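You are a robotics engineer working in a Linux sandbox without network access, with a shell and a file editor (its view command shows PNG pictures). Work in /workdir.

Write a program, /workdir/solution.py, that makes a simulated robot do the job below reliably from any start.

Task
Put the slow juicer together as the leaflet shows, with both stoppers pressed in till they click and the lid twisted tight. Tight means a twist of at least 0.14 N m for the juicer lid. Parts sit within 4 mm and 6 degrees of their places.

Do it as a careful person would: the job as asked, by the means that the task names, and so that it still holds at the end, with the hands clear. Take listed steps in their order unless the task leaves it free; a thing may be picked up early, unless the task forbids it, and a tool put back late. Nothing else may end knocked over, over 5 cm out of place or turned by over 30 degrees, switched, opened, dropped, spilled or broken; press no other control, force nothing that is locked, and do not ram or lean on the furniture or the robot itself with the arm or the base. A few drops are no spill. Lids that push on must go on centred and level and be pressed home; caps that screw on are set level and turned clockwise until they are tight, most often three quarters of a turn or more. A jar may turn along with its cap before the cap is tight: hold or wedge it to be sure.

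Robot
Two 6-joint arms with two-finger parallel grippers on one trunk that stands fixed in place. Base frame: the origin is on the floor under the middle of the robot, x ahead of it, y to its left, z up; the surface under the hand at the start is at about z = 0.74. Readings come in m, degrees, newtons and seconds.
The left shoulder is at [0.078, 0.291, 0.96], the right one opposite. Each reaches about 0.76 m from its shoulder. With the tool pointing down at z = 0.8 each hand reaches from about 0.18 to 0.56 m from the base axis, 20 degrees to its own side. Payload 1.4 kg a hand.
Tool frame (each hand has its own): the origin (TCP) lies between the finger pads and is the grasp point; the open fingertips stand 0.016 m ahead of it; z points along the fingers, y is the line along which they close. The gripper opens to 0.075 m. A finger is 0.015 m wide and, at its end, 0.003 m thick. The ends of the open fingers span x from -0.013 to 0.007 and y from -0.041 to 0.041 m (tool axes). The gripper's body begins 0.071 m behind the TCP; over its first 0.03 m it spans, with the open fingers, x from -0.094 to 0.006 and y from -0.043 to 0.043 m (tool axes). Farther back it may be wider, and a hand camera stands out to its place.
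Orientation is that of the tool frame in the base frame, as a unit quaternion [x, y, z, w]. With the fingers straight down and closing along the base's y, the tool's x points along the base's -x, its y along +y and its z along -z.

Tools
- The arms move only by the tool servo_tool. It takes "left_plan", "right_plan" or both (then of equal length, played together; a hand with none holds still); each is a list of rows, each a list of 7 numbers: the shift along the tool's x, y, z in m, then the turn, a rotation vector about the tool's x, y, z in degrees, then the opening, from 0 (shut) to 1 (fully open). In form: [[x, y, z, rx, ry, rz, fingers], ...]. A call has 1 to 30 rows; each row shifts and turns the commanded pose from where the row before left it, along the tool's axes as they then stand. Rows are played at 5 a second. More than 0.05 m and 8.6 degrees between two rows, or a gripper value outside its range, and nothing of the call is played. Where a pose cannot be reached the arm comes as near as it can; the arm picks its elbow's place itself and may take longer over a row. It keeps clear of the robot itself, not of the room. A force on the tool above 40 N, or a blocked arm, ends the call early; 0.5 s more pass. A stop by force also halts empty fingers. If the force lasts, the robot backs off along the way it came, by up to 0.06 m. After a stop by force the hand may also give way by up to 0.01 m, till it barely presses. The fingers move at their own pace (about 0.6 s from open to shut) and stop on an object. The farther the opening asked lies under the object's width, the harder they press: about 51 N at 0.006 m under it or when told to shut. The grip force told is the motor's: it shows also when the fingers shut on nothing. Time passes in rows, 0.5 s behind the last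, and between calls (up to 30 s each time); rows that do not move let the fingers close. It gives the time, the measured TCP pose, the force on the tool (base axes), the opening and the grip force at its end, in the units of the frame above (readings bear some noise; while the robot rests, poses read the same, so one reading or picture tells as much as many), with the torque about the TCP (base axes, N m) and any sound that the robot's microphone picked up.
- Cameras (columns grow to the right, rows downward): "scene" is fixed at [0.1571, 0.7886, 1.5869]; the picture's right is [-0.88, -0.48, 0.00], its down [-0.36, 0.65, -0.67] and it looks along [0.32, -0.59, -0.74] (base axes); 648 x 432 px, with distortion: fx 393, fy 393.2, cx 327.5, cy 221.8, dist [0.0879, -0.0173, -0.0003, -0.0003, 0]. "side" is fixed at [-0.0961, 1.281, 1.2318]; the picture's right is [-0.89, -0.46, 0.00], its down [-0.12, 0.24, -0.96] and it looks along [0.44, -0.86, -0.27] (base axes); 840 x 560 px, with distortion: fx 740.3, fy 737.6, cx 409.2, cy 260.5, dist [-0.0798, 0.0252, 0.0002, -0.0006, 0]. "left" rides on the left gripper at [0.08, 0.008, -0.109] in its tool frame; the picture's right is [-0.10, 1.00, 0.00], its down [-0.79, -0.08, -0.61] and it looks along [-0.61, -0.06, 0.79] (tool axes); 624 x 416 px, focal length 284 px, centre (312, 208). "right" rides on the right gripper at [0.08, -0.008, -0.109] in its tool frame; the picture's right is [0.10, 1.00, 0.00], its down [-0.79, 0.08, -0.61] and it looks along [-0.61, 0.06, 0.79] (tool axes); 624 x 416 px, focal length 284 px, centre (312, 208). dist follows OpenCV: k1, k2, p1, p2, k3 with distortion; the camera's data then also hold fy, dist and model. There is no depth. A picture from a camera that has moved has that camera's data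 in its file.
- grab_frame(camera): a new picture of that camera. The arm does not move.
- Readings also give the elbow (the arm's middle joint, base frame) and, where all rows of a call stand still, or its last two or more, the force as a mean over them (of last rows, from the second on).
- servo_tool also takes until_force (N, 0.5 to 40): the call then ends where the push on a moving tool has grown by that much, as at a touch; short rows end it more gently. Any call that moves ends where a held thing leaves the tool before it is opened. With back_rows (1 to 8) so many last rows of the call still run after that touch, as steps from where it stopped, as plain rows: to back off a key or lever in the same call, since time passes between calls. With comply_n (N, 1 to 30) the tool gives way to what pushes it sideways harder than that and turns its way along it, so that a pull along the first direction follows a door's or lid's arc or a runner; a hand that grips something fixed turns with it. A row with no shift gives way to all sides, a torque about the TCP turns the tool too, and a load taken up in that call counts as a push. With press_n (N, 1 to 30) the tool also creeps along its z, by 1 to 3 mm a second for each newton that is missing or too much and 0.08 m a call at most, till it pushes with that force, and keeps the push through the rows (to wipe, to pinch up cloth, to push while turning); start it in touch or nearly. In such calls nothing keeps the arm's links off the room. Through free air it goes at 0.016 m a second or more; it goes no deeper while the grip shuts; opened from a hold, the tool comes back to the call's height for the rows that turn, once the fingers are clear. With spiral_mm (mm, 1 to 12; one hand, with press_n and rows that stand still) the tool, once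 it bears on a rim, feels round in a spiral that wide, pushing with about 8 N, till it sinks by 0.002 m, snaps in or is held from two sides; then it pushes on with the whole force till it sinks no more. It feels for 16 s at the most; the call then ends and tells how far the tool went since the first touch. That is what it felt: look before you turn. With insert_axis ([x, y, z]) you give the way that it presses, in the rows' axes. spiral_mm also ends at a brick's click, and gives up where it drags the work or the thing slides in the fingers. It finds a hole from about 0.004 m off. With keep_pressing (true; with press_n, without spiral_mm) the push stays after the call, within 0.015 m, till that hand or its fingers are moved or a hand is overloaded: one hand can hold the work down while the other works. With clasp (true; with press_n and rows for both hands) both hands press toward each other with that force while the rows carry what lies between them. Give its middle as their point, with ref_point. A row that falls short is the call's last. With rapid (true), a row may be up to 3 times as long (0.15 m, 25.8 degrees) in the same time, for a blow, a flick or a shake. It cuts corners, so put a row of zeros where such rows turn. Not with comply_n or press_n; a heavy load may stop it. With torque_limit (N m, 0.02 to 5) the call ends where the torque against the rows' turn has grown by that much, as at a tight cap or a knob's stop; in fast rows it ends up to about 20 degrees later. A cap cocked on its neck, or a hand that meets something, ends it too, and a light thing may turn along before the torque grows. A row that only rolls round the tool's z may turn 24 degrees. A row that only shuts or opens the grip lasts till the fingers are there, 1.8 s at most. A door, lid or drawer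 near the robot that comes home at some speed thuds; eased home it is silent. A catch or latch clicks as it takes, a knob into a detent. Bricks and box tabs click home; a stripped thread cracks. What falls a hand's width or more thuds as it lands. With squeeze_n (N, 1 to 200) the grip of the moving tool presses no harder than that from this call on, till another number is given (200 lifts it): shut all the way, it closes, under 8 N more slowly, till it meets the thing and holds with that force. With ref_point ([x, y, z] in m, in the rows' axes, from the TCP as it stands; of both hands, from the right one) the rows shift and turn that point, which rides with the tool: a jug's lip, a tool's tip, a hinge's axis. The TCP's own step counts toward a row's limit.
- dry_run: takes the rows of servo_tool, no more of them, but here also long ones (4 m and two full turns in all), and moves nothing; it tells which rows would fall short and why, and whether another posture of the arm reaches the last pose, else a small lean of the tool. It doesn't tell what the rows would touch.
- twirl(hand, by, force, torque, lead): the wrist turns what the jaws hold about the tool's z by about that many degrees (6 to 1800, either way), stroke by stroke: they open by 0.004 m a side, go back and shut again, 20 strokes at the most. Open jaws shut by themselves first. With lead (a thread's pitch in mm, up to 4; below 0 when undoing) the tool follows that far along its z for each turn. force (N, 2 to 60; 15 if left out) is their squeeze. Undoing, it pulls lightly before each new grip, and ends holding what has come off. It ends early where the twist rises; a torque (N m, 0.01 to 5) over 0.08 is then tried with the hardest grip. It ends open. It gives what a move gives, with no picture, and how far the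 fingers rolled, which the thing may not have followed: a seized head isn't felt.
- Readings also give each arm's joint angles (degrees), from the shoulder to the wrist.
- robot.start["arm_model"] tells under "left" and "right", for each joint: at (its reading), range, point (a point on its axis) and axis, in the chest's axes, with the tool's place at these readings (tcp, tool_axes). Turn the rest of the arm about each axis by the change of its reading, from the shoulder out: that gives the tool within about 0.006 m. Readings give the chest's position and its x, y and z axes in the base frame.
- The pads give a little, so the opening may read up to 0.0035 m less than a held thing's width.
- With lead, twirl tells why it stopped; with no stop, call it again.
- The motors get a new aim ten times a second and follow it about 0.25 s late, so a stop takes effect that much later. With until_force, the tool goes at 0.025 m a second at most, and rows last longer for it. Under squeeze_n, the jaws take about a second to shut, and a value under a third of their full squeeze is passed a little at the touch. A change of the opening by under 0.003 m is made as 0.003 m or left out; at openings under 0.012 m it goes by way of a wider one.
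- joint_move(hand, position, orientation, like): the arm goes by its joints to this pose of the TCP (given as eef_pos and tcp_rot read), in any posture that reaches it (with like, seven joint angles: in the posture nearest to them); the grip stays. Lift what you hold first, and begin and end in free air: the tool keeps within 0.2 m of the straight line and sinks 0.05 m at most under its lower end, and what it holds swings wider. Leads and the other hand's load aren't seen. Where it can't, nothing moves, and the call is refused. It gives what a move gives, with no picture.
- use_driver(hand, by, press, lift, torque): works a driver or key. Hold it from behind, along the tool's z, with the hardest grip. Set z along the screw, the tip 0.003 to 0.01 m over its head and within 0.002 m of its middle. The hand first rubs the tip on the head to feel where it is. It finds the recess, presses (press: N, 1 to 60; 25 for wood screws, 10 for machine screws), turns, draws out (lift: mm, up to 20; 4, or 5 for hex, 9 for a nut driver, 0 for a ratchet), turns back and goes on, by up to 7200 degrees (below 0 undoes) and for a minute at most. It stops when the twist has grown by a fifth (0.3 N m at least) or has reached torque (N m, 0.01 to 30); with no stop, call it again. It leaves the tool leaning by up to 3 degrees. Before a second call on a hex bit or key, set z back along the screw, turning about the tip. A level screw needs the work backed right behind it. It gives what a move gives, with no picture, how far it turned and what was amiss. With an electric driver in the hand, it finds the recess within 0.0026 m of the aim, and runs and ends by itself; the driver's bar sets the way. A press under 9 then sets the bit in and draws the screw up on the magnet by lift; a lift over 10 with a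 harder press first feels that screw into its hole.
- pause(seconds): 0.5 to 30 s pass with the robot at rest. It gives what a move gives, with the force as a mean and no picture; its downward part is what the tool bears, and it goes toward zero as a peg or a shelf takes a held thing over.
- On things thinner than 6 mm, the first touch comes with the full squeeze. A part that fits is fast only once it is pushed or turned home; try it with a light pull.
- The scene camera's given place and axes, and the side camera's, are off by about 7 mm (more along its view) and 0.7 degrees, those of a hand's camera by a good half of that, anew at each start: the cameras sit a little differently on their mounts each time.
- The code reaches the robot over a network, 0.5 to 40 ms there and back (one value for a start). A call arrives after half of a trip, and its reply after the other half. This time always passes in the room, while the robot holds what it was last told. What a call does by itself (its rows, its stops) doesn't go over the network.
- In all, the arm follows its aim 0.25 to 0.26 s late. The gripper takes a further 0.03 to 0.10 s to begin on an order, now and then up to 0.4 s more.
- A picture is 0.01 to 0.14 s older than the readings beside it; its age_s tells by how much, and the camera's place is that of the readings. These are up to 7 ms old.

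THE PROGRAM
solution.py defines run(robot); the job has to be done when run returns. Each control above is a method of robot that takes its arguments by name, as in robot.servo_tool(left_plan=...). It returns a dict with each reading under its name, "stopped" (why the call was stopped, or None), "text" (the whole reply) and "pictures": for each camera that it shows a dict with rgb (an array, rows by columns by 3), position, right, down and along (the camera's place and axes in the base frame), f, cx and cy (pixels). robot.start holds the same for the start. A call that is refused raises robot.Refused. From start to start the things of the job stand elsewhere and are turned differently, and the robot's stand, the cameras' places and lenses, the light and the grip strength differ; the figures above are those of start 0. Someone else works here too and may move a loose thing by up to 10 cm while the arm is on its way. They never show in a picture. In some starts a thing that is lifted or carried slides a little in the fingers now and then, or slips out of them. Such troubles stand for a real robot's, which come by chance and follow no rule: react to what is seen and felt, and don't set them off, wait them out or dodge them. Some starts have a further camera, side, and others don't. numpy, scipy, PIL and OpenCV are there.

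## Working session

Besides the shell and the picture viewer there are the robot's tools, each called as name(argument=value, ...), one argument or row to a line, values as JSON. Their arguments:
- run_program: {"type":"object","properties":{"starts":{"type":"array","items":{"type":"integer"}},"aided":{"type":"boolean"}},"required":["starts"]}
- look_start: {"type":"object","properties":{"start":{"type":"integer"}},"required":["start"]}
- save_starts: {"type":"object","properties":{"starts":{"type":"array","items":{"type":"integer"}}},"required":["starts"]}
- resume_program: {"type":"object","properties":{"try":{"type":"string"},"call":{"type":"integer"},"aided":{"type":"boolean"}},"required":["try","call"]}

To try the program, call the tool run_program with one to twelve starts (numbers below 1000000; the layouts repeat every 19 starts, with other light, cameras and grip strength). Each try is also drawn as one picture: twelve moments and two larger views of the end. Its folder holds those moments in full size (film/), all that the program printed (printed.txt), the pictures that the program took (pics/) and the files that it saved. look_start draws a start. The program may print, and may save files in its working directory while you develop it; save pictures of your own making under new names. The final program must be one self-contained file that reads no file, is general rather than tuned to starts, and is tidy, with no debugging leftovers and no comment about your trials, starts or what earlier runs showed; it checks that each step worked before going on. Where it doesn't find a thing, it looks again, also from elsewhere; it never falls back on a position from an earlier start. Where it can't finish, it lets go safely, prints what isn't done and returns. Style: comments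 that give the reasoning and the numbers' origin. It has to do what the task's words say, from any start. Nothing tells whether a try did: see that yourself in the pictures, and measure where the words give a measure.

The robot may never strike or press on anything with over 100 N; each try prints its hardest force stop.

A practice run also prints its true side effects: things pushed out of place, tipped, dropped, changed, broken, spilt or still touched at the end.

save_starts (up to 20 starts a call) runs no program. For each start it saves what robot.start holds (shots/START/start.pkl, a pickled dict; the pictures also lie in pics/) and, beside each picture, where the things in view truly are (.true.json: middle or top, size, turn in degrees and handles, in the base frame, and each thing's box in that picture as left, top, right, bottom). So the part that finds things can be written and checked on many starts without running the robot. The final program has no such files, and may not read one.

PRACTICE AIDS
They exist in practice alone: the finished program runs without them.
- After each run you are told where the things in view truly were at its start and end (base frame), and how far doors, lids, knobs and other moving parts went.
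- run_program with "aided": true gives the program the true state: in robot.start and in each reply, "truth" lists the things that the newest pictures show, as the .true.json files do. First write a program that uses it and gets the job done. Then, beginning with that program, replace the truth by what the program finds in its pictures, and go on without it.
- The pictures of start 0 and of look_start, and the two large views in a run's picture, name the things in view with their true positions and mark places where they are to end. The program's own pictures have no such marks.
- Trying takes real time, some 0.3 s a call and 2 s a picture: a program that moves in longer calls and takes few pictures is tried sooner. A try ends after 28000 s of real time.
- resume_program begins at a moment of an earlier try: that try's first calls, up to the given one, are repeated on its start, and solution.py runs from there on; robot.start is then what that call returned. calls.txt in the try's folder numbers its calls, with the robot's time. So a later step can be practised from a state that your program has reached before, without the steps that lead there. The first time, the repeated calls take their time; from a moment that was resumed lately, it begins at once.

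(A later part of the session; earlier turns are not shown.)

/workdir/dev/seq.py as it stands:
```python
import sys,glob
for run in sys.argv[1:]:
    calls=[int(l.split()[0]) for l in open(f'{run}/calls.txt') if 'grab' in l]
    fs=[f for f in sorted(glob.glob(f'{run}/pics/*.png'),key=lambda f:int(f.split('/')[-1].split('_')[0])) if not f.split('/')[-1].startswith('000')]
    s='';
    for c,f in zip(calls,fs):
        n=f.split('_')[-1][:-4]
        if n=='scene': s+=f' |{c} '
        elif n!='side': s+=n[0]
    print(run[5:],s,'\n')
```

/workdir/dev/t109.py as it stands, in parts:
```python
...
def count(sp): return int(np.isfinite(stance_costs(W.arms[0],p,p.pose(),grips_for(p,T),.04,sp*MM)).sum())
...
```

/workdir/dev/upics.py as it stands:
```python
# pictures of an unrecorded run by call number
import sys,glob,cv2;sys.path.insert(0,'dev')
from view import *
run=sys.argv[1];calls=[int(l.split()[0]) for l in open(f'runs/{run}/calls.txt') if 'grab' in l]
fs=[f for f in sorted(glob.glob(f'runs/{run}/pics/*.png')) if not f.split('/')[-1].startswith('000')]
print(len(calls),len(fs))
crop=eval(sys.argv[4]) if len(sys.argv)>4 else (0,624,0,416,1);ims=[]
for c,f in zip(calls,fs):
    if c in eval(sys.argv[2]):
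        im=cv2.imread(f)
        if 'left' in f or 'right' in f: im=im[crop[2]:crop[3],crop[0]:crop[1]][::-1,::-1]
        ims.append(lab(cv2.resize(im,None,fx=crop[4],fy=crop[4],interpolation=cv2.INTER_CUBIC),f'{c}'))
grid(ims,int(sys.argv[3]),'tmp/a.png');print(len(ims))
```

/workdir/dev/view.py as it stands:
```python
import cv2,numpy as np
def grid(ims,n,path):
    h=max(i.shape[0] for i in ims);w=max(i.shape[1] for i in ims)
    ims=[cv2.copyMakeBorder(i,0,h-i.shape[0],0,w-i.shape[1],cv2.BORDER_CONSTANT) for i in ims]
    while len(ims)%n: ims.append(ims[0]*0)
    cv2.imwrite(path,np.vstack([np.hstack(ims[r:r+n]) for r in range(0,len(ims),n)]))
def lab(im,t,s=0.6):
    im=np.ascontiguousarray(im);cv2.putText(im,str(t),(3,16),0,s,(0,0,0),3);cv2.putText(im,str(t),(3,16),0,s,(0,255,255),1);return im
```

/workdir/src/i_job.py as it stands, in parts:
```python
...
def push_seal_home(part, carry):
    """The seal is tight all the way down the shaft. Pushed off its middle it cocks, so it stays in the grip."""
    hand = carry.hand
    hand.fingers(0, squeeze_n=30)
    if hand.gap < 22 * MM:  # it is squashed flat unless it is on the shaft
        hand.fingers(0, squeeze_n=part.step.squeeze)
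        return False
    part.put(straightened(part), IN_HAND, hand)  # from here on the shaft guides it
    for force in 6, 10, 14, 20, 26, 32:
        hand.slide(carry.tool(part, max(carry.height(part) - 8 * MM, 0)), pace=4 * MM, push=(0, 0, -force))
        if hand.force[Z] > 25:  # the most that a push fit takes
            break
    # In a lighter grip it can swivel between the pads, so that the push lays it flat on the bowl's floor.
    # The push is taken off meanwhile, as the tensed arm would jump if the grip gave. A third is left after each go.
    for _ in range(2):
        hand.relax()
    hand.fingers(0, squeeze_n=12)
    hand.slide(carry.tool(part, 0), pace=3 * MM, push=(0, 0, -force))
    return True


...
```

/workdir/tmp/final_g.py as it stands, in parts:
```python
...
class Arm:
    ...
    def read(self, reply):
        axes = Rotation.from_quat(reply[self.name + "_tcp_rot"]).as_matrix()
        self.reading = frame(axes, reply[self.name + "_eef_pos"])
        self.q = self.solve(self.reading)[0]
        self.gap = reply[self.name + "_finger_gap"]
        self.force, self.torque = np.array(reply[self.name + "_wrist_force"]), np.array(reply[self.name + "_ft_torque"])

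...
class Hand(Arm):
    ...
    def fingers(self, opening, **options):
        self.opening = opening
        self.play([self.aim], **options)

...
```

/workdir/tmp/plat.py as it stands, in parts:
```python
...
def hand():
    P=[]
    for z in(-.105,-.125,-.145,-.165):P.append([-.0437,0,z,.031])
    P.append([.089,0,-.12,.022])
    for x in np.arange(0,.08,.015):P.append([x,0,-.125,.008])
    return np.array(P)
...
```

View /workdir/runs/096_start303/film.png

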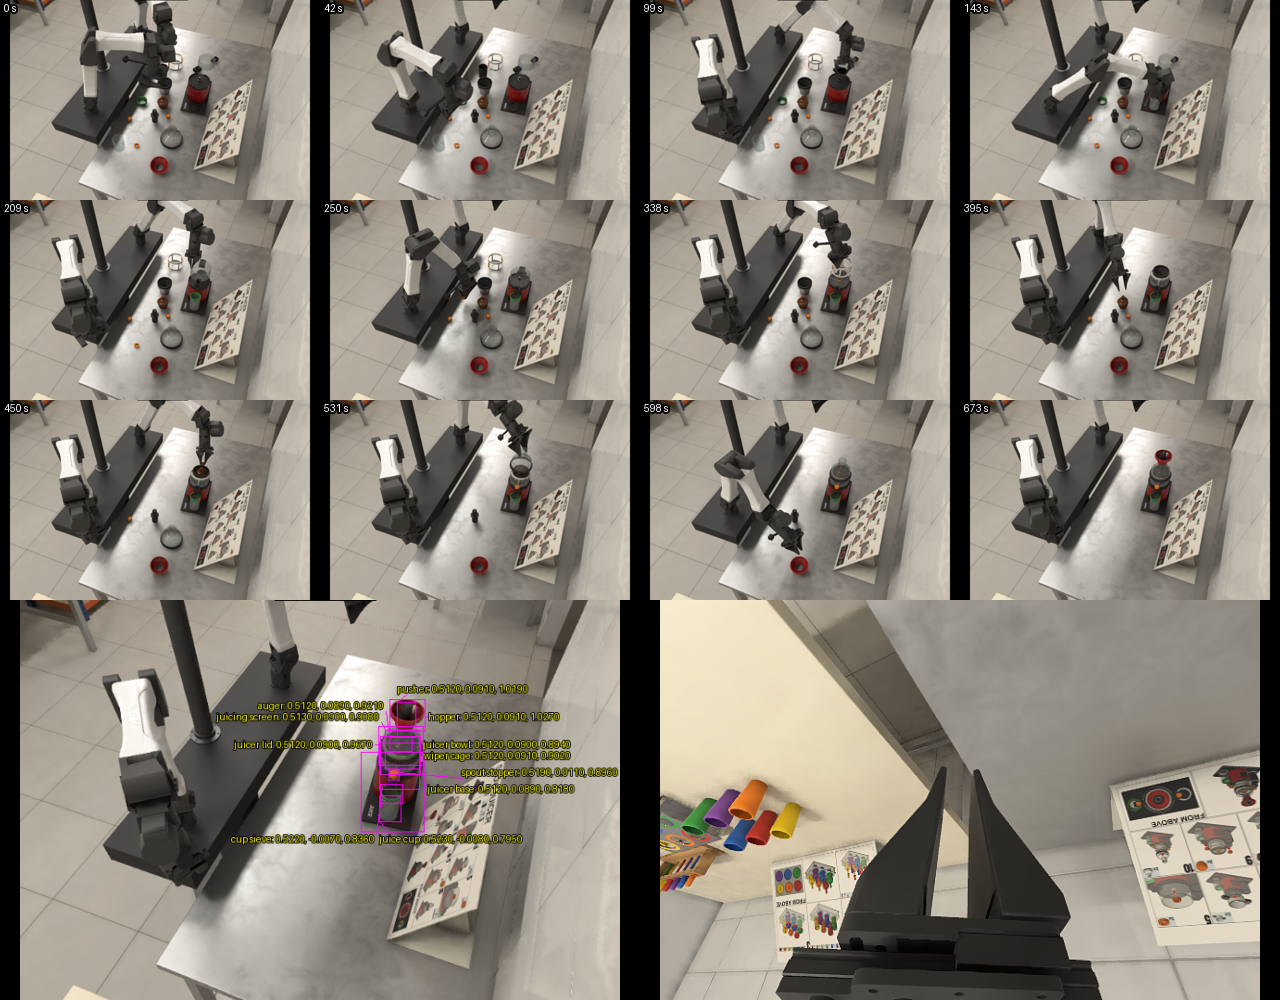

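```bash
cd /workdir; python3 dev/seq.py runs/096_start304 runs/096_start303; python3 - <<'EOF'
import glob
run='runs/096_start304'
L=[l.split() for l in open(run+'/calls.txt')]
fs=iter([f for f in sorted(glob.glob(f'{run}/pics/*.png'),key=lambda f:int(f.split('/')[-1].split('_')[0])) if not f.split('/')[-1].startswith('000')])
t=0;s=''
for l in L:
    n,tt,name=int(l[0]),float(l[1]),l[3]
    if 'grab' in name: s+=f' [{n}{next(fs).split("_")[-1][:2]}]'
    else: s+=f' {tt-t:.1f}'+('' if name=='servo_tool' else name)
    t=tt
print(s)
EOF
grep -n "    def play" -A32 solution.py; grep -n "    def relax" -A10 solution.py;  grep -n "    def fingers" -A14 solution.py
```

```text
096_start304  |3 llllllllrrrrrrrrl |41 lrl |47 llll |60 lllr |76 rrrr |89 rrrrrr |108 rrrr |121 rrrl |136 llll |149 llll |168 lllllll |189 rr |196 r |200 rrrr |214 rrrl |232 llll |246 llllll |277 lll |285 lllll |299 llll |322 llll |335 llll |354 llll |367 lllll |389 llll |402 llr |420 rrrr |433 rrl |454 llll |467 lllr |518 rrrr |531 rrrl |547 llll |560 llll |577 llll |590 lll 

096_start303  |3 llllllllrrrrrrrrl |41 llll |54 lllr |70 rrrr |84 rrrrrr |103 rrrr |116 rrrl |131 llll |145 lllr |165 rrrr |178  |180 lrrrrl |198  |200 lrllll |215 llll |243 lllll |257 llll |280 llll |293 llll |313 llll |326 lllll |348 llll |361 lll |379 llll |394 lll |413 llll |428 lllr |479 rrrr |492 rrrl |510 llll |523 lll 

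 3.0 2.2 [3sc] [4si] 3.0 [6le] 2.4 [8le] 2.4 [10le] 3.6 [12le] 2.4 [14le] 2.1 [16le] 2.3 [18le] 2.0 [20le] 4.0 2.9 [23ri] 2.3 [25ri] 2.3 [27ri] 3.6 [29ri] 2.4 [31ri] 2.2 [33ri] 2.3 [35ri] 1.9 [37ri] 4.0 30.2 [40le] [41sc] [42si] [43le] [44ri] 4.0 [46le] [47sc] [48si] 1.7 [50le] 1.3 1.1 [53le] 1.3 1.7 1.3 [57le] 6.6 [59le] [60sc] [61si] 1.4 1.2 [64le] 1.3 1.1 1.2 [68le] 1.3 0.9 1.6 [72le] 5.7 2.6 [75ri] [76sc] [77si] 1.7 [79ri] 1.2 1.2 [82ri] 1.3 1.7 1.5 [86ri] 5.3 [88ri] [89sc] [90si] 1.5 1.1 [93ri] 1.3 1.1 1.2 [97ri] 1.3 0.9 1.6 [101ri] 2.1 [103ri] 2.5 [105ri] 3.8 [107ri] [108sc] [109si] 1.7 [111ri] 1.4 1.1 [114ri] 1.4 1.5 1.5 [118ri] 4.1 [120ri] [121sc] [122si] 1.4 1.2 [125ri] 1.3 1.1 [128ri] 1.3 1.0 1.5 [132ri] 6.4 3.3 [135le] [136sc] [137si] 1.7 [139le] 1.3 1.2 [142le] 1.3 1.2 1.5 [146le] 5.2 [148le] [149sc] [150si] 1.7 1.1 [153le] 1.3 1.2 1.1 1.1 1.2 1.1 1.1 [161le] 1.4 0.9 1.6 [165le] 4.2 [167le] [168sc] [169si] 1.8 [171le] 1.3 1.1 [174le] 1.3 1.9 1.5 [178le] 2.3 0.9 1.8 [182le] 3.3 [184le] 5.2 [186le] 2.8 [188le] [189sc] [190si] 6.6 4.2 [193ri] 3.8 [195ri] [196sc] [197si] 17.4 [199ri] [200sc] [201si] 1.7 [203ri] 1.3 1.1 [206ri] 1.2 2.0 1.3 [210ri] 4.0 3.7 [213ri] [214sc] [215si] 1.7 1.1 [218ri] 1.2 1.1 1.1 [222ri] 1.2 0.7 1.5 [226ri] 2.7 1.6 5.7 4.6 [231le] [232sc] [233si] 1.8 [235le] 1.3 1.1 [238le] 1.3 1.1 1.9 1.4 [243le] 4.6 [245le] [246sc] [247si] 1.7 1.2 [250le] 1.4 1.1 1.1 1.7 [255le] 1.6 1.9 1.5 1.8 1.9 1.8 1.7 1.5 1.1 1.3 4.5 1.9 1.0 2.1 [270le] 2.9 [272le] 4.7 [274le] 3.7 [276le] [277sc] [278si] 4.2 [280le] 2.8 [282le] 8.1 [284le] [285sc] [286si] [287le] 2.1 [289le] 1.4 1.1 [292le] 1.3 1.8 1.6 [296le] 4.5 [298le] [299sc] [300si] 1.6 1.2 [303le] 1.3 1.2 1.1 1.1 1.2 1.1 1.1 1.2 1.1 1.2 1.1 [315le] 1.5 0.9 1.6 [319le] 4.2 [321le] [322sc] [323si] 1.7 [325le]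 1.1 1.2 [328le] 1.2 1.8 1.6 [332le] 5.5 [334le] [335sc] [336si] 2.0 1.2 [339le] 1.5 1.1 1.1 1.2 1.1 1.1 1.2 [347le] 1.5 0.7 1.6 [351le] 3.6 [353le] [354sc] [355si] 1.8 [357le] 1.4 1.1 [360le] 1.4 1.3 1.4 [364le] 4.5 [366le] [367sc] [368si] 2.1 1.1 [371le] 1.4 1.1 1.2 [375le] 1.4 1.3 1.4 1.1 1.1 [381le] 1.7 1.3 0.9 1.6 [386le] 5.1 [388le] [389sc] [390si] 1.9 [392le] 1.3 1.2 [395le] 1.3 1.3 1.6 [399le] 4.3 [401le] [402sc] [403si] 1.8 1.2 [406le] 1.5 1.1 1.1 [410le] 2.3 1.9 1.7 1.4 1.7 1.6 4.6 4.7 [419ri] [420sc] [421si] 1.8 [423ri] 1.4 1.1 [426ri] 1.3 1.2 1.5 [430ri] 5.2 [432ri] [433sc] [434si] 1.6 1.1 [437ri] 1.4 1.1 1.1 4.2 [442ri] 2.6 2.6 2.1 2.2 1.5 0.9 1.6 5.6 4.1 3.9 [453le] [454sc] [455si] 1.9 [457le] 1.3 1.1 [460le] 1.3 1.5 1.3 [464le] 4.9 [466le] [467sc] [468si] 1.9 1.1 [471le] 1.3 1.1 1.1 1.2 4.1 1.1 [478le] 1.6 1.3 1.3 1.4 1.3 1.4 1.4 1.3 1.3 1.2 0.9 6.2 [491le] 1.4 1.1 1.1 1.2 1.3 1.3 1.4 1.3 1.3 1.4 1.3 1.3 1.4 1.3 1.3 1.3 1.4 1.3 1.3 1.4 1.1 1.4 1.3 11.5 3.5 [517ri] [518sc] [519si] 1.9 [521ri] 1.2 1.2 [524ri] 1.2 1.8 1.6 [528ri] 3.9 [530ri] [531sc] [532si] 1.9 1.1 [535ri] 1.3 1.1 1.2 [539ri] 1.3 0.7 1.5 [543ri] 4.6 5.2 [546le] [547sc] [548si] 1.9 [550le] 1.3 1.1 [553le] 1.2 2.1 1.5 [557le] 5.6 [559le] [560sc] [561si] 1.7 1.1 [564le] 1.4 1.1 1.1 1.1 1.2 [570le] 1.3 1.0 1.5 [574le] 5.0 [576le] [577sc] [578si] 1.8 [580le] 1.2 1.1 [583le] 1.2 1.8 1.5 [587le] 6.1 [589le] [590sc] [591si] 1.9 1.1 [594le] 1.2 1.2 1.1 1.1 1.1 1.2 1.1 1.1 1.2 1.1 [605le] 1.3 0.9 1.6 [609le] 4.3
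1337:    def play(self, aims, **options):
1338-        """Sends the rows that lead through these poses, given as the readings show them."""
1339-        way, robot = [self.aim], self.world.robot
1340-        for aim in aims:
1341-            count = int(rows_for(way[-1], aim, 0.049, 8.5 * DEG)) + 1  # a row may be 0.05 m and 8.6 degrees long
1342-            way += list(between(way[-1], aim, np.arange(1, count + 1) / count))
1343-        for part in np.array_split(way[1:], -(-(len(way) - 1) // 30)):
1344-            steps = step_between(np.array([self.aim, *part[:-1]]), part) / [1, 1, 1, DEG, DEG, DEG]
1345-            rows = [[*step, self.opening / FULL_GAP] for step in steps.tolist()]
1346-            try:
1347-                reply = robot.servo_tool(**{self.name + "_plan": rows}, **options)
1348-            except robot.Refused as refusal:
1349-                raise Trouble(str(refusal)) from refusal
1350-            self.aim = part[-1]
1351-            for arm in self.world.arms:
1352-                arm.read(reply)
1353-            self.world.clicks += "snap" in str(reply.get("heard"))
1354-            if reply["stopped"] or any("out of reach" in key for key in reply):
1355-                self.aim = self.reading
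1356-                if "left the tool" in str(reply["stopped"]):
1357-                    raise Dropped("a part has slipped out of the fingers")
1358-                if reply["stopped"]:
1359-                    raise Trouble(reply["stopped"])
1360-                return
1361-
1362-    def get_clear(self):
1363-        """A hand that is hemmed in backs off or rises, if that takes it no nearer to anything."""
1364-        for move in backed_off, raised:
1365-            tools = np.array([move(self.pose(), distance) for distance in np.linspace(0, 50 * MM, 6)])
1366-            room = self.clearance(self.joints_for(tools)[0], max(self.gap, self.opening), load=self.carried())
1367-            if room[0] < min(self.TRAVEL_ROOM / 2, room.min() + 1 * MM, room[-1] - 1 * MM):
1368-                self.back_off(50 * MM, move)
1369-
1421:    def relax(self):
1422-        """Takes off what push is left. A stop by force does the same."""
1423-        with suppress(Trouble):
1424-            self.glide(self.reading)
1425-
1426-    def wiggle(self):
1427-        """Two small circles. A chamfer can't centre a part against the joints' friction, unless these move.
1428-
1429-        They go opposite ways, or they would roll the loose cage round in the bowl."""
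1430-        angles, radii = abs(np.arange(-8, 10)) * -45 * DEG, np.r_[2, [4] * 14, 2, 0, 0] * MM
1431-        self.play(shift(radii * np.cos(angles), radii * np.sin(angles)) @ self.aim)
1440:    def fingers(self, opening, **options):
1441-        self.opening = opening
1442-        self.play([self.aim], **options)
1443-
1444-    def look(self, watched=None):
1445-        return self.world.study(self.world.view(self.name), watched)
1446-
1447-
1448-# ---------------------------------------------------------------------------
1449-# Choosing hand and grip. The arms are short for this table, so most grips have to be tilted.
1450-# ---------------------------------------------------------------------------
1451-
1452-TILTS = np.arange(-30, 86, 5) * DEG
1453-HEADINGS = np.arange(0, 360, 10) * DEG
1454-PAD, PAD_RADIUS = np.array([-2, 0, 9]) * MM, 7.5 * MM  # the largest circle on a fingertip, in tool axes
```

View /workdir/runs/096_start304/film.png

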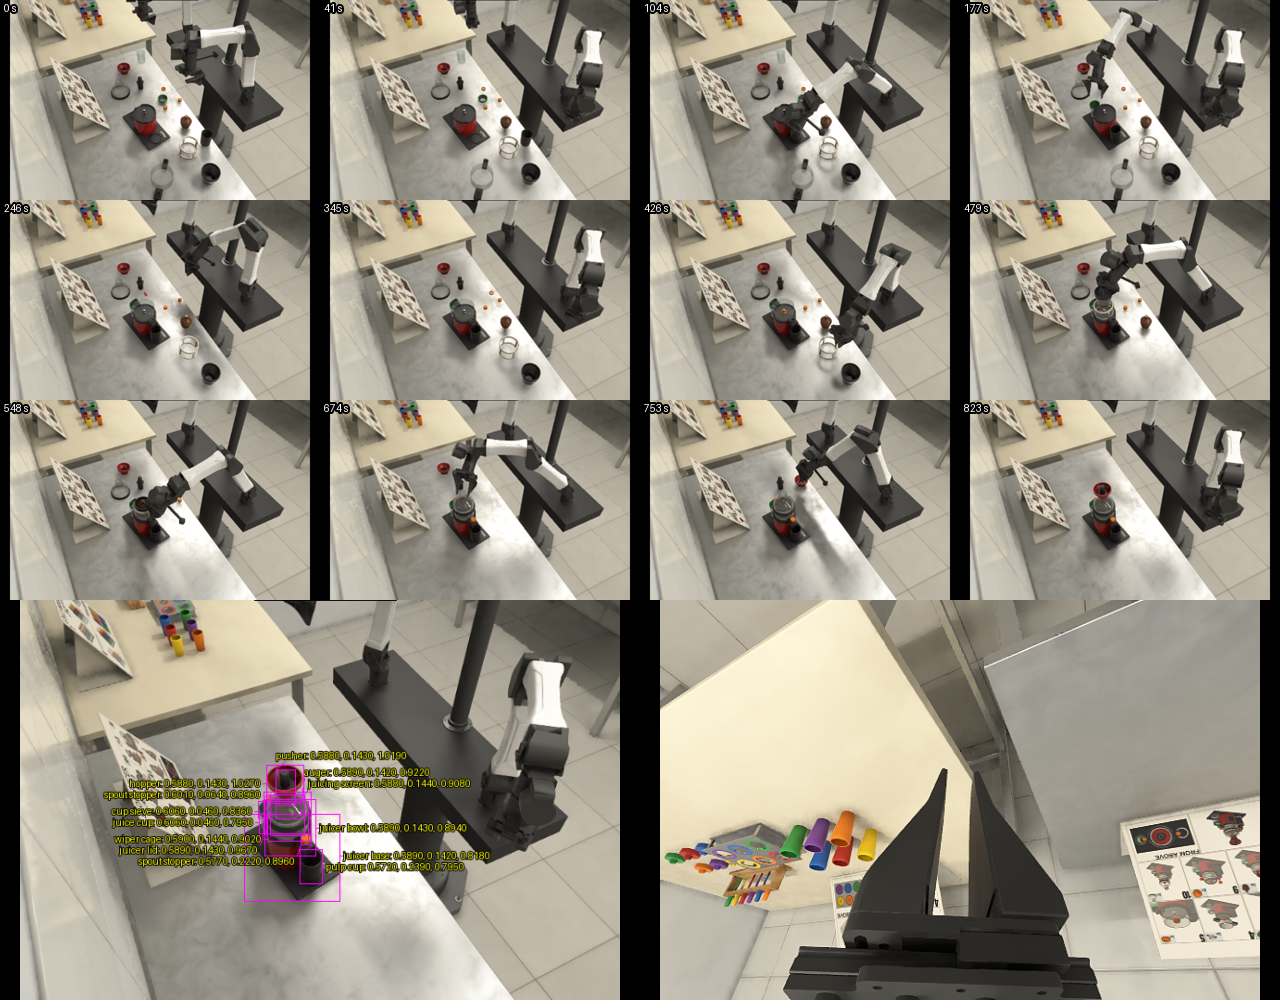

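```bash
cd /workdir; cat > solution.py <<'EOF'
def run(robot):
    print(robot.start.get("stopped"))
    print(robot.start["text"])
EOF
python3 dev/upics.py 096_start304 "(250,255,270,272,274,276)" 3; grep -n "    def slide" -A22 tmp/final_g.py;  grep -n "    def glide" -A12 tmp/final_g.py; grep -n "    def aim_for" -A22 tmp/final_g.py
```

```text
228 228
6
1402:    def slide(self, tool, pace=20 * MM, push=(0, 0, 0)):
1403-        """Goes straight to a true tool pose."""
1404-        self.glide(self.aim_for(tool, push), pace)
1405-
1406-    def steer(self, tool):
1407-        """A slide through free air. Friction leaves the joints short of their aim; the next slide makes up for it."""
1408-        self.slide(tool)
1409-        missing = self.aim_for(tool)[:3, 3] - self.reading[:3, 3]
1410-        self.trim = np.clip(self.trim + 0.6 * np.clip(missing, -4 * MM, 4 * MM), -10 * MM, 10 * MM)
1411-        return missing
1412-
1413-    def line_up(self, tool, within, level=False):
1414-        """Steers to a pose, if need be a few times. Returns by how much it is missed, with level only sideways."""
1415-        for _ in range(3):
1416-            missed = norm(self.steer(tool)[:3 - level])
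1417-            if missed < within:
1418-                break
1419-        return missed
1420-
1421-    def relax(self):
1422-        """Takes off what push is left. A stop by force does the same."""
1423-        with suppress(Trouble):
1424-            self.glide(self.reading)
1398:    def glide(self, aim, pace=20 * MM):
1399-        goal = shift(*self.trim) @ aim
1400-        self.play(between(self.aim, goal, eased(rows_for(self.aim, goal, pace, 5 * DEG))))
1401-
1402-    def slide(self, tool, pace=20 * MM, push=(0, 0, 0)):
1403-        """Goes straight to a true tool pose."""
1404-        self.glide(self.aim_for(tool, push), pace)
1405-
1406-    def steer(self, tool):
1407-        """A slide through free air. Friction leaves the joints short of their aim; the next slide makes up for it."""
1408-        self.slide(tool)
1409-        missing = self.aim_for(tool)[:3, 3] - self.reading[:3, 3]
1410-        self.trim = np.clip(self.trim + 0.6 * np.clip(missing, -4 * MM, 4 * MM), -10 * MM, 10 * MM)
1389:    def aim_for(self, tool, push=(0, 0, 0)):
1390-        """The aim at which the tool has this true pose while its fingertips push with that force."""
1391-        q, room = self.joints_for(tool)
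1392-        if np.min(room) < -5 * DEG:  # less than that is made up by the margins, or missed by a few millimetres
1393-            raise NoWay(f"the {self.name} hand can't reach that far")
1394-        q = np.clip(q, JOINT_LOW - 2 * DEG, JOINT_HIGH + 2 * DEG)
1395-        tips = apply(self.links(q + 1e-6 * np.eye(7, 6, -1))[-1], PAD)
1396-        return self.links(q + (tips[1:] - tips[0]) / 1e-6 @ push / STIFFNESS)[-1]
1397-
1398-    def glide(self, aim, pace=20 * MM):
1399-        goal = shift(*self.trim) @ aim
1400-        self.play(between(self.aim, goal, eased(rows_for(self.aim, goal, pace, 5 * DEG))))
1401-
1402-    def slide(self, tool, pace=20 * MM, push=(0, 0, 0)):
1403-        """Goes straight to a true tool pose."""
1404-        self.glide(self.aim_for(tool, push), pace)
1405-
1406-    def steer(self, tool):
1407-        """A slide through free air. Friction leaves the joints short of their aim; the next slide makes up for it."""
1408-        self.slide(tool)
1409-        missing = self.aim_for(tool)[:3, 3] - self.reading[:3, 3]
1410-        self.trim = np.clip(self.trim + 0.6 * np.clip(missing, -4 * MM, 4 * MM), -10 * MM, 10 * MM)
1411-        return missing
```

resume_program(
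  try="096_start304",
  call=266,
)

```text
start 304: the program ran to its end; ended at 394 s after 0 calls; force stops 1, the hardest at 349 N; side effects: jc base is still touched; picture: runs/097_start304/film.png
truly, at the start (base frame, m): juicer base middle [0.589, 0.145, 0.818], turned -80.0 degrees; juice cup middle [0.389, -0.37, 0.783], turned 37.0 degrees; pulp cup middle [0.348, 0.374, 0.783], turned 19.0 degrees; cup sieve middle [0.416, 0.01, 0.752], turned -77.0 degrees; juicer bowl middle [0.642, 0.453, 0.769], turned -129.0 degrees; shaft seal middle [0.369, -0.072, 0.744], turned -175.0 degrees; wiper cage middle [0.454, 0.376, 0.773], turned -88.0 degrees; juicing screen middle [0.441, 0.55, 0.779], turned 132.0 degrees; auger middle [0.385, 0.232, 0.784], turned -171.0 degrees; hopper middle [0.531, -0.33, 0.762], turned -109.0 degrees; pusher middle [0.494, -0.144, 0.788], turned 0.0 degrees; spout stopper middle [0.431, 0.075, 0.75], turned -13.0 degrees; spout stopper middle [0.328, 0.063, 0.75], turned -126.0 degrees; juicer lid middle [0.62, -0.164, 0.792], turned -167.0 degrees
truly, at the end (base frame, m): juicer base middle [0.589, 0.142, 0.818], turned -80.0 degrees; juice cup middle [0.606, 0.046, 0.795], turned 109.0 degrees; pulp cup middle [0.572, 0.239, 0.795], turned -57.0 degrees; cup sieve middle [0.606, 0.046, 0.836], turned -68.0 degrees; juicer bowl middle [0.589, 0.142, 0.894], turned -80.0 degrees; shaft seal middle [0.589, 0.142, 0.874], turned -139.0 degrees; wiper cage middle [0.454, 0.376, 0.773], turned -88.0 degrees; juicing screen middle [0.441, 0.55, 0.779], turned 132.0 degrees; auger middle [0.385, 0.232, 0.784], turned -171.0 degrees; hopper middle [0.531, -0.33, 0.762], turned -109.0 degrees; pusher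 middle [0.494, -0.144, 0.788], turned 0.0 degrees; spout stopper middle [0.431, 0.075, 0.75], turned -13.0 degrees; spout stopper middle [0.328, 0.063, 0.75], turned -126.0 degrees; juicer lid middle [0.62, -0.164, 0.792], turned -167.0 degrees; juicer leaflet middle [0.867, -0.135, 0.873], turned -89.0 degrees
stopped in row 20 (left hand): the force on the tool passed its limit at 349 N (the readings are from after the stop); the commanded pose is now the measured one
time: 393.7
left_eef_pos: [0.5868, 0.1358, 0.9161]
left_tcp_rot: [0.002, 0.954, -0.043, 0.298]
left_wrist_force: [3.7, 1.2, 0.2]
left_ft_torque: [0.05, -0.1, 0.02]
left_finger_gap: 0.021
left_finger_force: 0.0
left_joint angles: [17.7, 42.4, 0.0, 65.2, 37.7, 95.3, 15.8]
left_elbow: [0.2489, 0.2399, 1.1549]
right_eef_pos: [0.2206, -0.5042, 1.0238]
right_tcp_rot: [0.295, 0.943, -0.04, 0.146]
right_wrist_force: [-0.1, 0.8, -0.5]
right_ft_torque: [-0.02, 0.01, 0.02]
right_finger_gap: 0.0345
right_finger_force: 0.1
right_joint angles: [-52.7, -7.9, 0.0, 101.3, 70.1, 84.0, -17.1]
right_elbow: [0.05, -0.2871, 1.2219]
left joints allow a turn about the tool's z of: [130.0, -100.0]
chest position: [-0.0, 0.0, 0.96]
chest axes: [[1.0, 0.0, 0.0], [0.0, 1.0, 0.0], [0.0, 0.0, 1.0]]
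stops so far: 1, the hardest at 349 N
stopped in row 20 (left hand): the force on the tool passed its limit at 349 N (the readings are from after the stop); the commanded pose is now the measured one
```

```bash
cd /workdir; cp solution.py tmp/probe.py; cp tmp/final_g.py solution.py; cat runs/097*/printed.txt
```

```text
stopped in row 20 (left hand): the force on the tool passed its limit at 349 N (the readings are from after the stop); the commanded pose is now the measured one
time: 393.7
left_eef_pos: [0.5868, 0.1358, 0.9161]
left_tcp_rot: [0.002, 0.954, -0.043, 0.298]
left_wrist_force: [3.7, 1.2, 0.2]
left_ft_torque: [0.05, -0.1, 0.02]
left_finger_gap: 0.021
left_finger_force: 0.0
left_joint angles: [17.7, 42.4, 0.0, 65.2, 37.7, 95.3, 15.8]
left_elbow: [0.2489, 0.2399, 1.1549]
right_eef_pos: [0.2206, -0.5042, 1.0238]
right_tcp_rot: [0.295, 0.943, -0.04, 0.146]
right_wrist_force: [-0.1, 0.8, -0.5]
right_ft_torque: [-0.02, 0.01, 0.02]
right_finger_gap: 0.0345
right_finger_force: 0.1
right_joint angles: [-52.7, -7.9, 0.0, 101.3, 70.1, 84.0, -17.1]
right_elbow: [0.05, -0.2871, 1.2219]
left joints allow a turn about the tool's z of: [130.0, -100.0]
chest position: [-0.0, 0.0, 0.96]
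chest axes: [[1.0, 0.0, 0.0], [0.0, 1.0, 0.0], [0.0, 0.0, 1.0]]
stops so far: 1, the hardest at 349 N
stopped in row 20 (left hand): the force on the tool passed its limit at 349 N (the readings are from after the stop); the commanded pose is now the measured one
```

View /workdir/tmp/a.png

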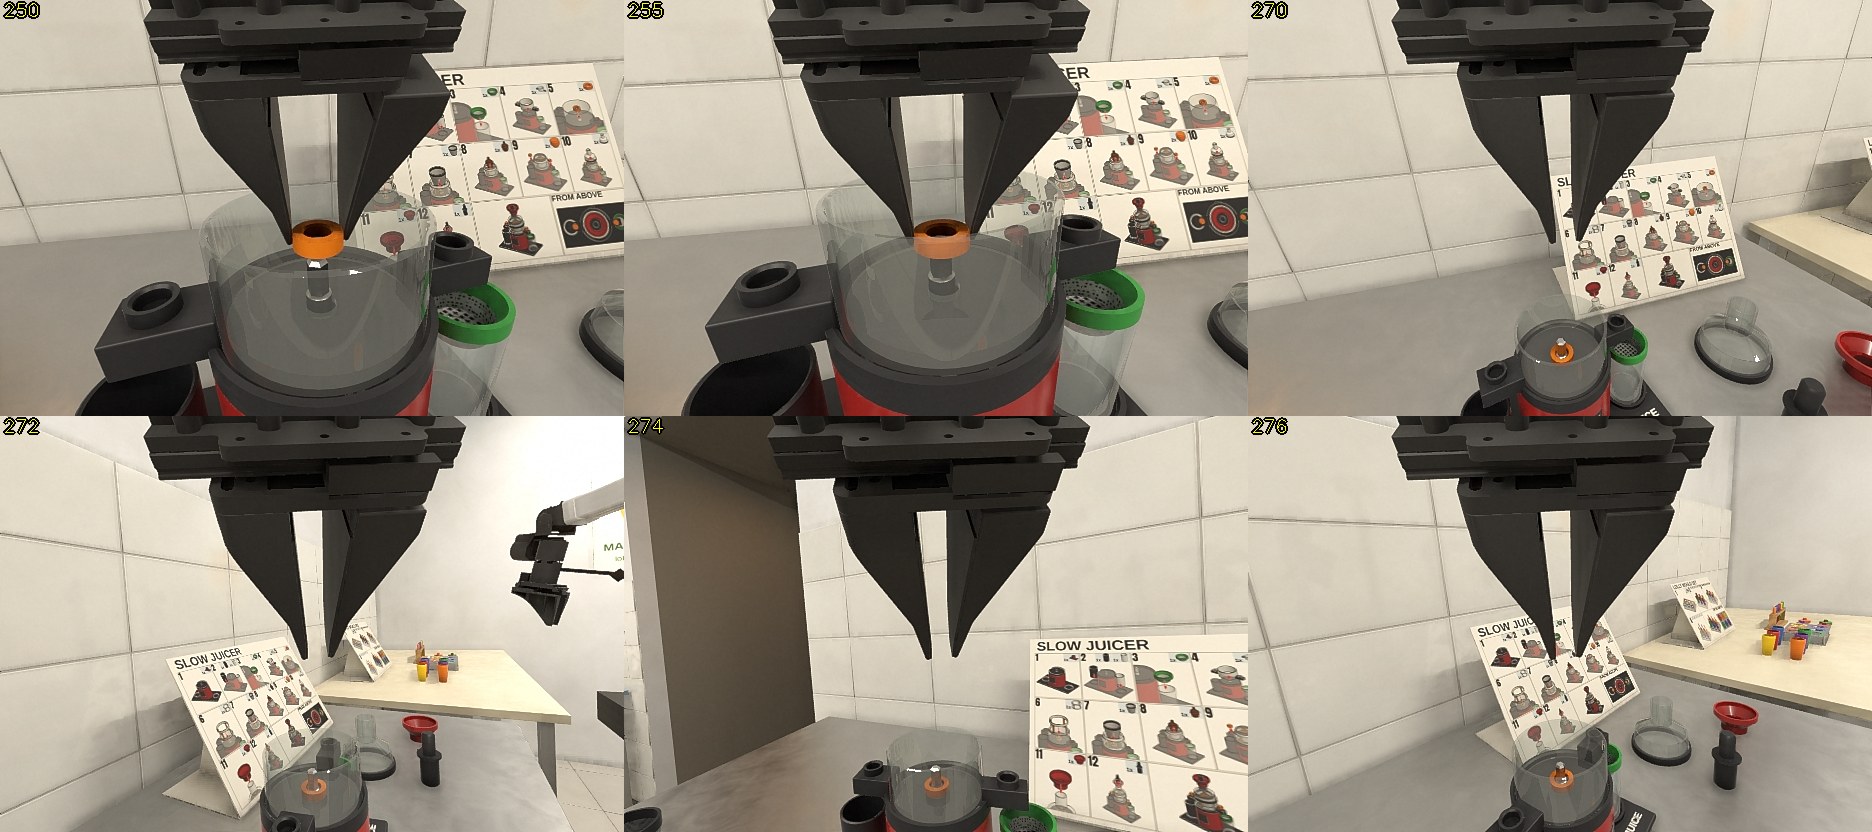

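```bash
cd /workdir; python3 - <<'EOF'
def edit(path, old, new):
    s = open(path).read()
    assert s.count(old) == 1, (path, old, s.count(old))
    open(path, 'w').write(s.replace(old, new))
edit('src/i_job.py', '''    hand.fingers(0, squeeze_n=12)
''', '''    hand.fingers(0, squeeze_n=20)  # two rubber pads bear about twice their squeeze, which is more than the push
''')
EOF
python3 dev/build.py; awk 'length>120' solution.py | head; diff solution.py tmp/final_g.py; python3 -c "import solution"; cp solution.py tmp/final_h.py; python3 dev/upics.py 096_start303 "list(range(62,68))+list(range(362,377))+list(range(395,410))+list(range(440,470))" 3
```

```text
2384 lines
2043c2043
<     hand.fingers(0, squeeze_n=20)  # two rubber pads bear about twice their squeeze, which is more than the push
---
>     hand.fingers(0, squeeze_n=12)
196 196
9
```

run_program(
  starts=[308,309,310,311,312,323],
)

```text
start 308: the program ran to its end; ended at 682 s after 538 calls; force stops 0; side effects: none; picture: runs/098_start308/film.png
truly, at the start (base frame, m): juicer base middle [0.497, 0.002, 0.818], turned -98.0 degrees; juice cup middle [0.268, -0.164, 0.783], turned -89.0 degrees; pulp cup middle [0.318, 0.107, 0.783], turned 165.0 degrees; cup sieve middle [0.341, -0.293, 0.752], turned -97.0 degrees; juicer bowl middle [0.554, 0.313, 0.769], turned -12.0 degrees; shaft seal middle [0.315, -0.086, 0.744], turned 168.0 degrees; wiper cage middle [0.353, 0.253, 0.773], turned -81.0 degrees; juicing screen middle [0.342, 0.417, 0.779], turned 113.0 degrees; auger middle [0.495, -0.375, 0.784], turned -95.0 degrees; hopper middle [0.27, -0.387, 0.762], turned -87.0 degrees; pusher middle [0.289, -0.016, 0.788], turned 177.0 degrees; spout stopper middle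 [0.371, -0.071, 0.75], turned 48.0 degrees; spout stopper middle [0.367, -0.119, 0.75], turned -19.0 degrees; juicer lid middle [0.512, -0.252, 0.792], turned 100.0 degrees
truly, at the end (base frame, m): juicer base middle [0.497, 0.002, 0.818], turned -98.0 degrees; juice cup middle [0.484, -0.094, 0.795], turned -67.0 degrees; cup sieve middle [0.483, -0.094, 0.836], turned -45.0 degrees; juicer bowl middle [0.497, 0.003, 0.894], turned -99.0 degrees; wiper cage middle [0.497, 0.002, 0.902], turned -99.0 degrees; juicing screen middle [0.497, 0.002, 0.908], turned 54.0 degrees; auger middle [0.497, 0.002, 0.921], turned -93.0 degrees; hopper middle [0.498, 0.003, 1.027], turned 12.0 degrees; pusher middle [0.498, 0.003, 1.019], turned -162.0 degrees; spout stopper middle [0.485, -0.076, 0.896], turned 80.0 degrees; juicer lid middle [0.497, 0.003, 0.967], turned -49.0 degrees

start 309: the program ran to its end; ended at 762 s after 597 calls; force stops 0; side effects: none; picture: runs/098_start309/film.png
truly, at the start (base frame, m): juicer base middle [0.49, 0.11, 0.818], turned 1.0 degrees; juice cup middle [0.311, -0.396, 0.783], turned 150.0 degrees; pulp cup middle [0.204, 0.214, 0.783], turned -94.0 degrees; cup sieve middle [0.27, 0.073, 0.752], turned -157.0 degrees; juicer bowl middle [0.554, 0.325, 0.769], turned 171.0 degrees; shaft seal middle [0.2, -0.026, 0.744], turned 122.0 degrees; wiper cage middle [0.304, 0.252, 0.773], turned -89.0 degrees; juicing screen middle [0.243, 0.396, 0.779], turned -152.0 degrees; auger middle [0.274, -0.27, 0.784], turned 81.0 degrees; hopper middle [0.512, -0.36, 0.762], turned -1.0 degrees; pusher middle [0.53, -0.256, 0.788], turned 153.0 degrees; spout stopper middle [0.314, 0.161, 0.75], turned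 -65.0 degrees; spout stopper middle [0.401, 0.002, 0.75], turned 139.0 degrees; juicer lid middle [0.453, -0.114, 0.792], turned -4.0 degrees
truly, at the end (base frame, m): juicer base middle [0.49, 0.11, 0.818], turned 1.0 degrees; juice cup middle [0.588, 0.111, 0.795], turned 175.0 degrees; pulp cup middle [0.391, 0.11, 0.795], turned 136.0 degrees; cup sieve middle [0.589, 0.111, 0.836], turned -96.0 degrees; juicer bowl middle [0.488, 0.11, 0.894], turned -1.0 degrees; wiper cage middle [0.489, 0.11, 0.902], turned 179.0 degrees; juicing screen middle [0.489, 0.109, 0.908], turned 127.0 degrees; auger middle [0.49, 0.11, 0.921], turned 126.0 degrees; hopper middle [0.489, 0.111, 1.027], turned 45.0 degrees; pusher middle [0.488, 0.111, 1.019], turned -159.0 degrees; spout stopper middle [0.568, 0.109, 0.896], turned -26.0 degrees; spout stopper middle [0.408, 0.111, 0.896], turned 157.0 degrees; juicer lid middle [0.488, 0.11, 0.967], turned -155.0 degrees

start 310: the program ran to its end; ended at 773 s after 584 calls; force stops 0; side effects: none; picture: runs/098_start310/film.png
truly, at the start (base frame, m): juicer base middle [0.576, 0.033, 0.818], turned -91.0 degrees; juice cup middle [0.443, -0.534, 0.783], turned -170.0 degrees; pulp cup middle [0.36, 0.111, 0.783], turned -91.0 degrees; cup sieve middle [0.315, -0.059, 0.752], turned -167.0 degrees; juicer bowl middle [0.642, 0.364, 0.769], turned 32.0 degrees; shaft seal middle [0.324, 0.234, 0.744], turned 161.0 degrees; wiper cage middle [0.421, 0.222, 0.773], turned -91.0 degrees; juicing screen middle [0.385, 0.356, 0.779], turned -26.0 degrees; auger middle [0.43, -0.047, 0.784], turned -174.0 degrees; hopper middle [0.658, -0.494, 0.762], turned -163.0 degrees; pusher middle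 [0.348, -0.333, 0.788], turned -80.0 degrees; spout stopper middle [0.394, 0.045, 0.75], turned 42.0 degrees; spout stopper middle [0.407, -0.367, 0.75], turned -1.0 degrees; juicer lid middle [0.563, -0.188, 0.792], turned -93.0 degrees
truly, at the end (base frame, m): juicer base middle [0.561, 0.071, 0.818], turned -88.0 degrees; juice cup middle [0.564, -0.026, 0.795], turned -73.0 degrees; pulp cup middle [0.559, 0.169, 0.795], turned -119.0 degrees; cup sieve middle [0.564, -0.026, 0.836], turned -155.0 degrees; juicer bowl middle [0.561, 0.072, 0.894], turned -90.0 degrees; wiper cage middle [0.561, 0.072, 0.902], turned -90.0 degrees; juicing screen middle [0.561, 0.072, 0.908], turned -63.0 degrees; auger middle [0.561, 0.071, 0.921], turned 158.0 degrees; hopper middle [0.561, 0.073, 1.027], turned -119.0 degrees; pusher middle [0.56, 0.072, 1.019], turned -39.0 degrees; spout stopper middle [0.56, 0.152, 0.896], turned 22.0 degrees; spout stopper middle [0.561, -0.008, 0.896], turned -1.0 degrees; juicer lid middle [0.561, 0.072, 0.967], turned 112.0 degrees

start 311: the program ran to its end; ended at 651 s after 521 calls; force stops 0; side effects: none; picture: runs/098_start311/film.png
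truly, at the start (base frame, m): juicer base middle [0.555, 0.076, 0.818], turned -99.0 degrees; juice cup middle [0.385, -0.375, 0.783], turned -148.0 degrees; pulp cup middle [0.379, 0.2, 0.783], turned 104.0 degrees; cup sieve middle [0.389, 0.096, 0.752], turned 16.0 degrees; juicer bowl middle [0.597, 0.425, 0.769], turned -113.0 degrees; shaft seal middle [0.431, 0.009, 0.744], turned 71.0 degrees; wiper cage middle [0.363, 0.328, 0.773], turned -107.0 degrees; juicing screen middle [0.372, 0.502, 0.779], turned -151.0 degrees; auger middle [0.409, -0.091, 0.784], turned 83.0 degrees; hopper middle [0.592, -0.372, 0.762], turned -36.0 degrees; pusher middle [0.445, -0.255, 0.788], turned -8.0 degrees; spout stopper middle [0.316, 0.024, 0.75], turned -146.0 degrees; spout stopper middle [0.301, 0.12, 0.75], turned -37.0 degrees; juicer lid middle [0.599, -0.185, 0.792], turned -78.0 degrees
truly, at the end (base frame, m): juicer base middle [0.555, 0.076, 0.818], turned -99.0 degrees; juice cup middle [0.541, -0.02, 0.795], turned -84.0 degrees; pulp cup middle [0.569, 0.172, 0.795], turned 56.0 degrees; cup sieve middle [0.54, -0.02, 0.836], turned 18.0 degrees; juicer bowl middle [0.556, 0.077, 0.894], turned -99.0 degrees; wiper cage middle [0.556, 0.077, 0.902], turned -100.0 degrees; juicing screen middle [0.556, 0.077, 0.908], turned 150.0 degrees; auger middle [0.556, 0.076, 0.922], turned 90.0 degrees; hopper middle [0.556, 0.077, 1.027], turned -1.0 degrees; pusher middle [0.556, 0.077, 1.019], turned 32.0 degrees; spout stopper middle [0.543, -0.002, 0.896], turned -145.0 degrees; spout stopper middle [0.569, 0.156, 0.896], turned -47.0 degrees; juicer lid middle [0.556, 0.077, 0.967], turned 112.0 degrees

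start 312: the program ran to its end; ended at 783 s after 597 calls; force stops 0; side effects: none; picture: runs/098_start312/film.png
truly, at the start (base frame, m): juicer base middle [0.456, 0.019, 0.818], turned -65.0 degrees; juice cup middle [0.344, -0.51, 0.783], turned 75.0 degrees; pulp cup middle [0.259, 0.089, 0.783], turned -17.0 degrees; cup sieve middle [0.255, -0.06, 0.752], turned -23.0 degrees; juicer bowl middle [0.59, 0.328, 0.769], turned -89.0 degrees; shaft seal middle [0.216, 0.021, 0.744], turned 12.0 degrees; wiper cage middle [0.252, 0.265, 0.773], turned 131.0 degrees; juicing screen middle [0.421, 0.32, 0.779], turned 70.0 degrees; auger middle [0.394, -0.393, 0.784], turned -71.0 degrees; hopper middle [0.521, -0.418, 0.762], turned -48.0 degrees; pusher middle [0.249, -0.227, 0.788], turned -7.0 degrees; spout stopper middle [0.184, -0.056, 0.75], turned -20.0 degrees; spout stopper middle [0.225, -0.409, 0.75], turned -111.0 degrees; juicer lid middle [0.414, -0.248, 0.792], turned 77.0 degrees
truly, at the end (base frame, m): juicer base middle [0.456, 0.019, 0.818], turned -65.0 degrees; juice cup middle [0.499, -0.069, 0.795], turned -160.0 degrees; pulp cup middle [0.415, 0.107, 0.795], turned -2.0 degrees; cup sieve middle [0.5, -0.071, 0.836], turned -20.0 degrees; juicer bowl middle [0.456, 0.02, 0.894], turned -66.0 degrees; wiper cage middle [0.457, 0.02, 0.902], turned 114.0 degrees; juicing screen middle [0.457, 0.02, 0.908], turned 22.0 degrees; auger middle [0.457, 0.019, 0.921], turned -7.0 degrees; hopper middle [0.456, 0.021, 1.027], turned 3.0 degrees; pusher middle [0.456, 0.02, 1.019], turned 39.0 degrees; spout stopper middle [0.489, -0.053, 0.896], turned -107.0 degrees; spout stopper middle [0.423, 0.093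, 0.896], turned 81.0 degrees; juicer lid middle [0.456, 0.02, 0.967], turned -79.0 degrees

start 323: the program ran to its end; ended at 664 s after 531 calls; force stops 0; side effects: none; picture: runs/098_start323/film.png
truly, at the start (base frame, m): juicer base middle [0.589, 0.145, 0.818], turned -80.0 degrees; juice cup middle [0.389, -0.37, 0.783], turned 37.0 degrees; pulp cup middle [0.348, 0.374, 0.783], turned 19.0 degrees; cup sieve middle [0.416, 0.01, 0.752], turned -77.0 degrees; juicer bowl middle [0.642, 0.453, 0.769], turned -129.0 degrees; shaft seal middle [0.369, -0.072, 0.744], turned -175.0 degrees; wiper cage middle [0.454, 0.376, 0.773], turned -88.0 degrees; juicing screen middle [0.441, 0.55, 0.779], turned 132.0 degrees; auger middle [0.385, 0.232, 0.784], turned -171.0 degrees; hopper middle [0.531, -0.33, 0.762], turned -109.0 degrees; pusher middle [0.494, -0.144, 0.788], turned 0.0 degrees; spout stopper middle [0.431, 0.075, 0.75], turned -13.0 degrees; spout stopper middle [0.328, 0.063, 0.75], turned -126.0 degrees; juicer lid middle [0.62, -0.164, 0.792], turned -167.0 degrees
truly, at the end (base frame, m): juicer base middle [0.589, 0.145, 0.818], turned -80.0 degrees; juice cup middle [0.605, 0.049, 0.795], turned 107.0 degrees; pulp cup middle [0.572, 0.24, 0.795], turned -51.0 degrees; cup sieve middle [0.605, 0.049, 0.836], turned -68.0 degrees; juicer bowl middle [0.589, 0.146, 0.894], turned -82.0 degrees; wiper cage middle [0.588, 0.146, 0.902], turned -82.0 degrees; juicing screen middle [0.588, 0.145, 0.908], turned 77.0 degrees; auger middle [0.589, 0.145, 0.921], turned 166.0 degrees; hopper middle [0.589, 0.146, 1.027], turned -23.0 degrees; pusher middle [0.588, 0.146, 1.019], turned 29.0 degrees; spout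 stopper middle [0.6, 0.067, 0.896], turned -16.0 degrees; spout stopper middle [0.577, 0.225, 0.896], turned -138.0 degrees; juicer lid middle [0.589, 0.146, 0.967], turned 41.0 degrees
```

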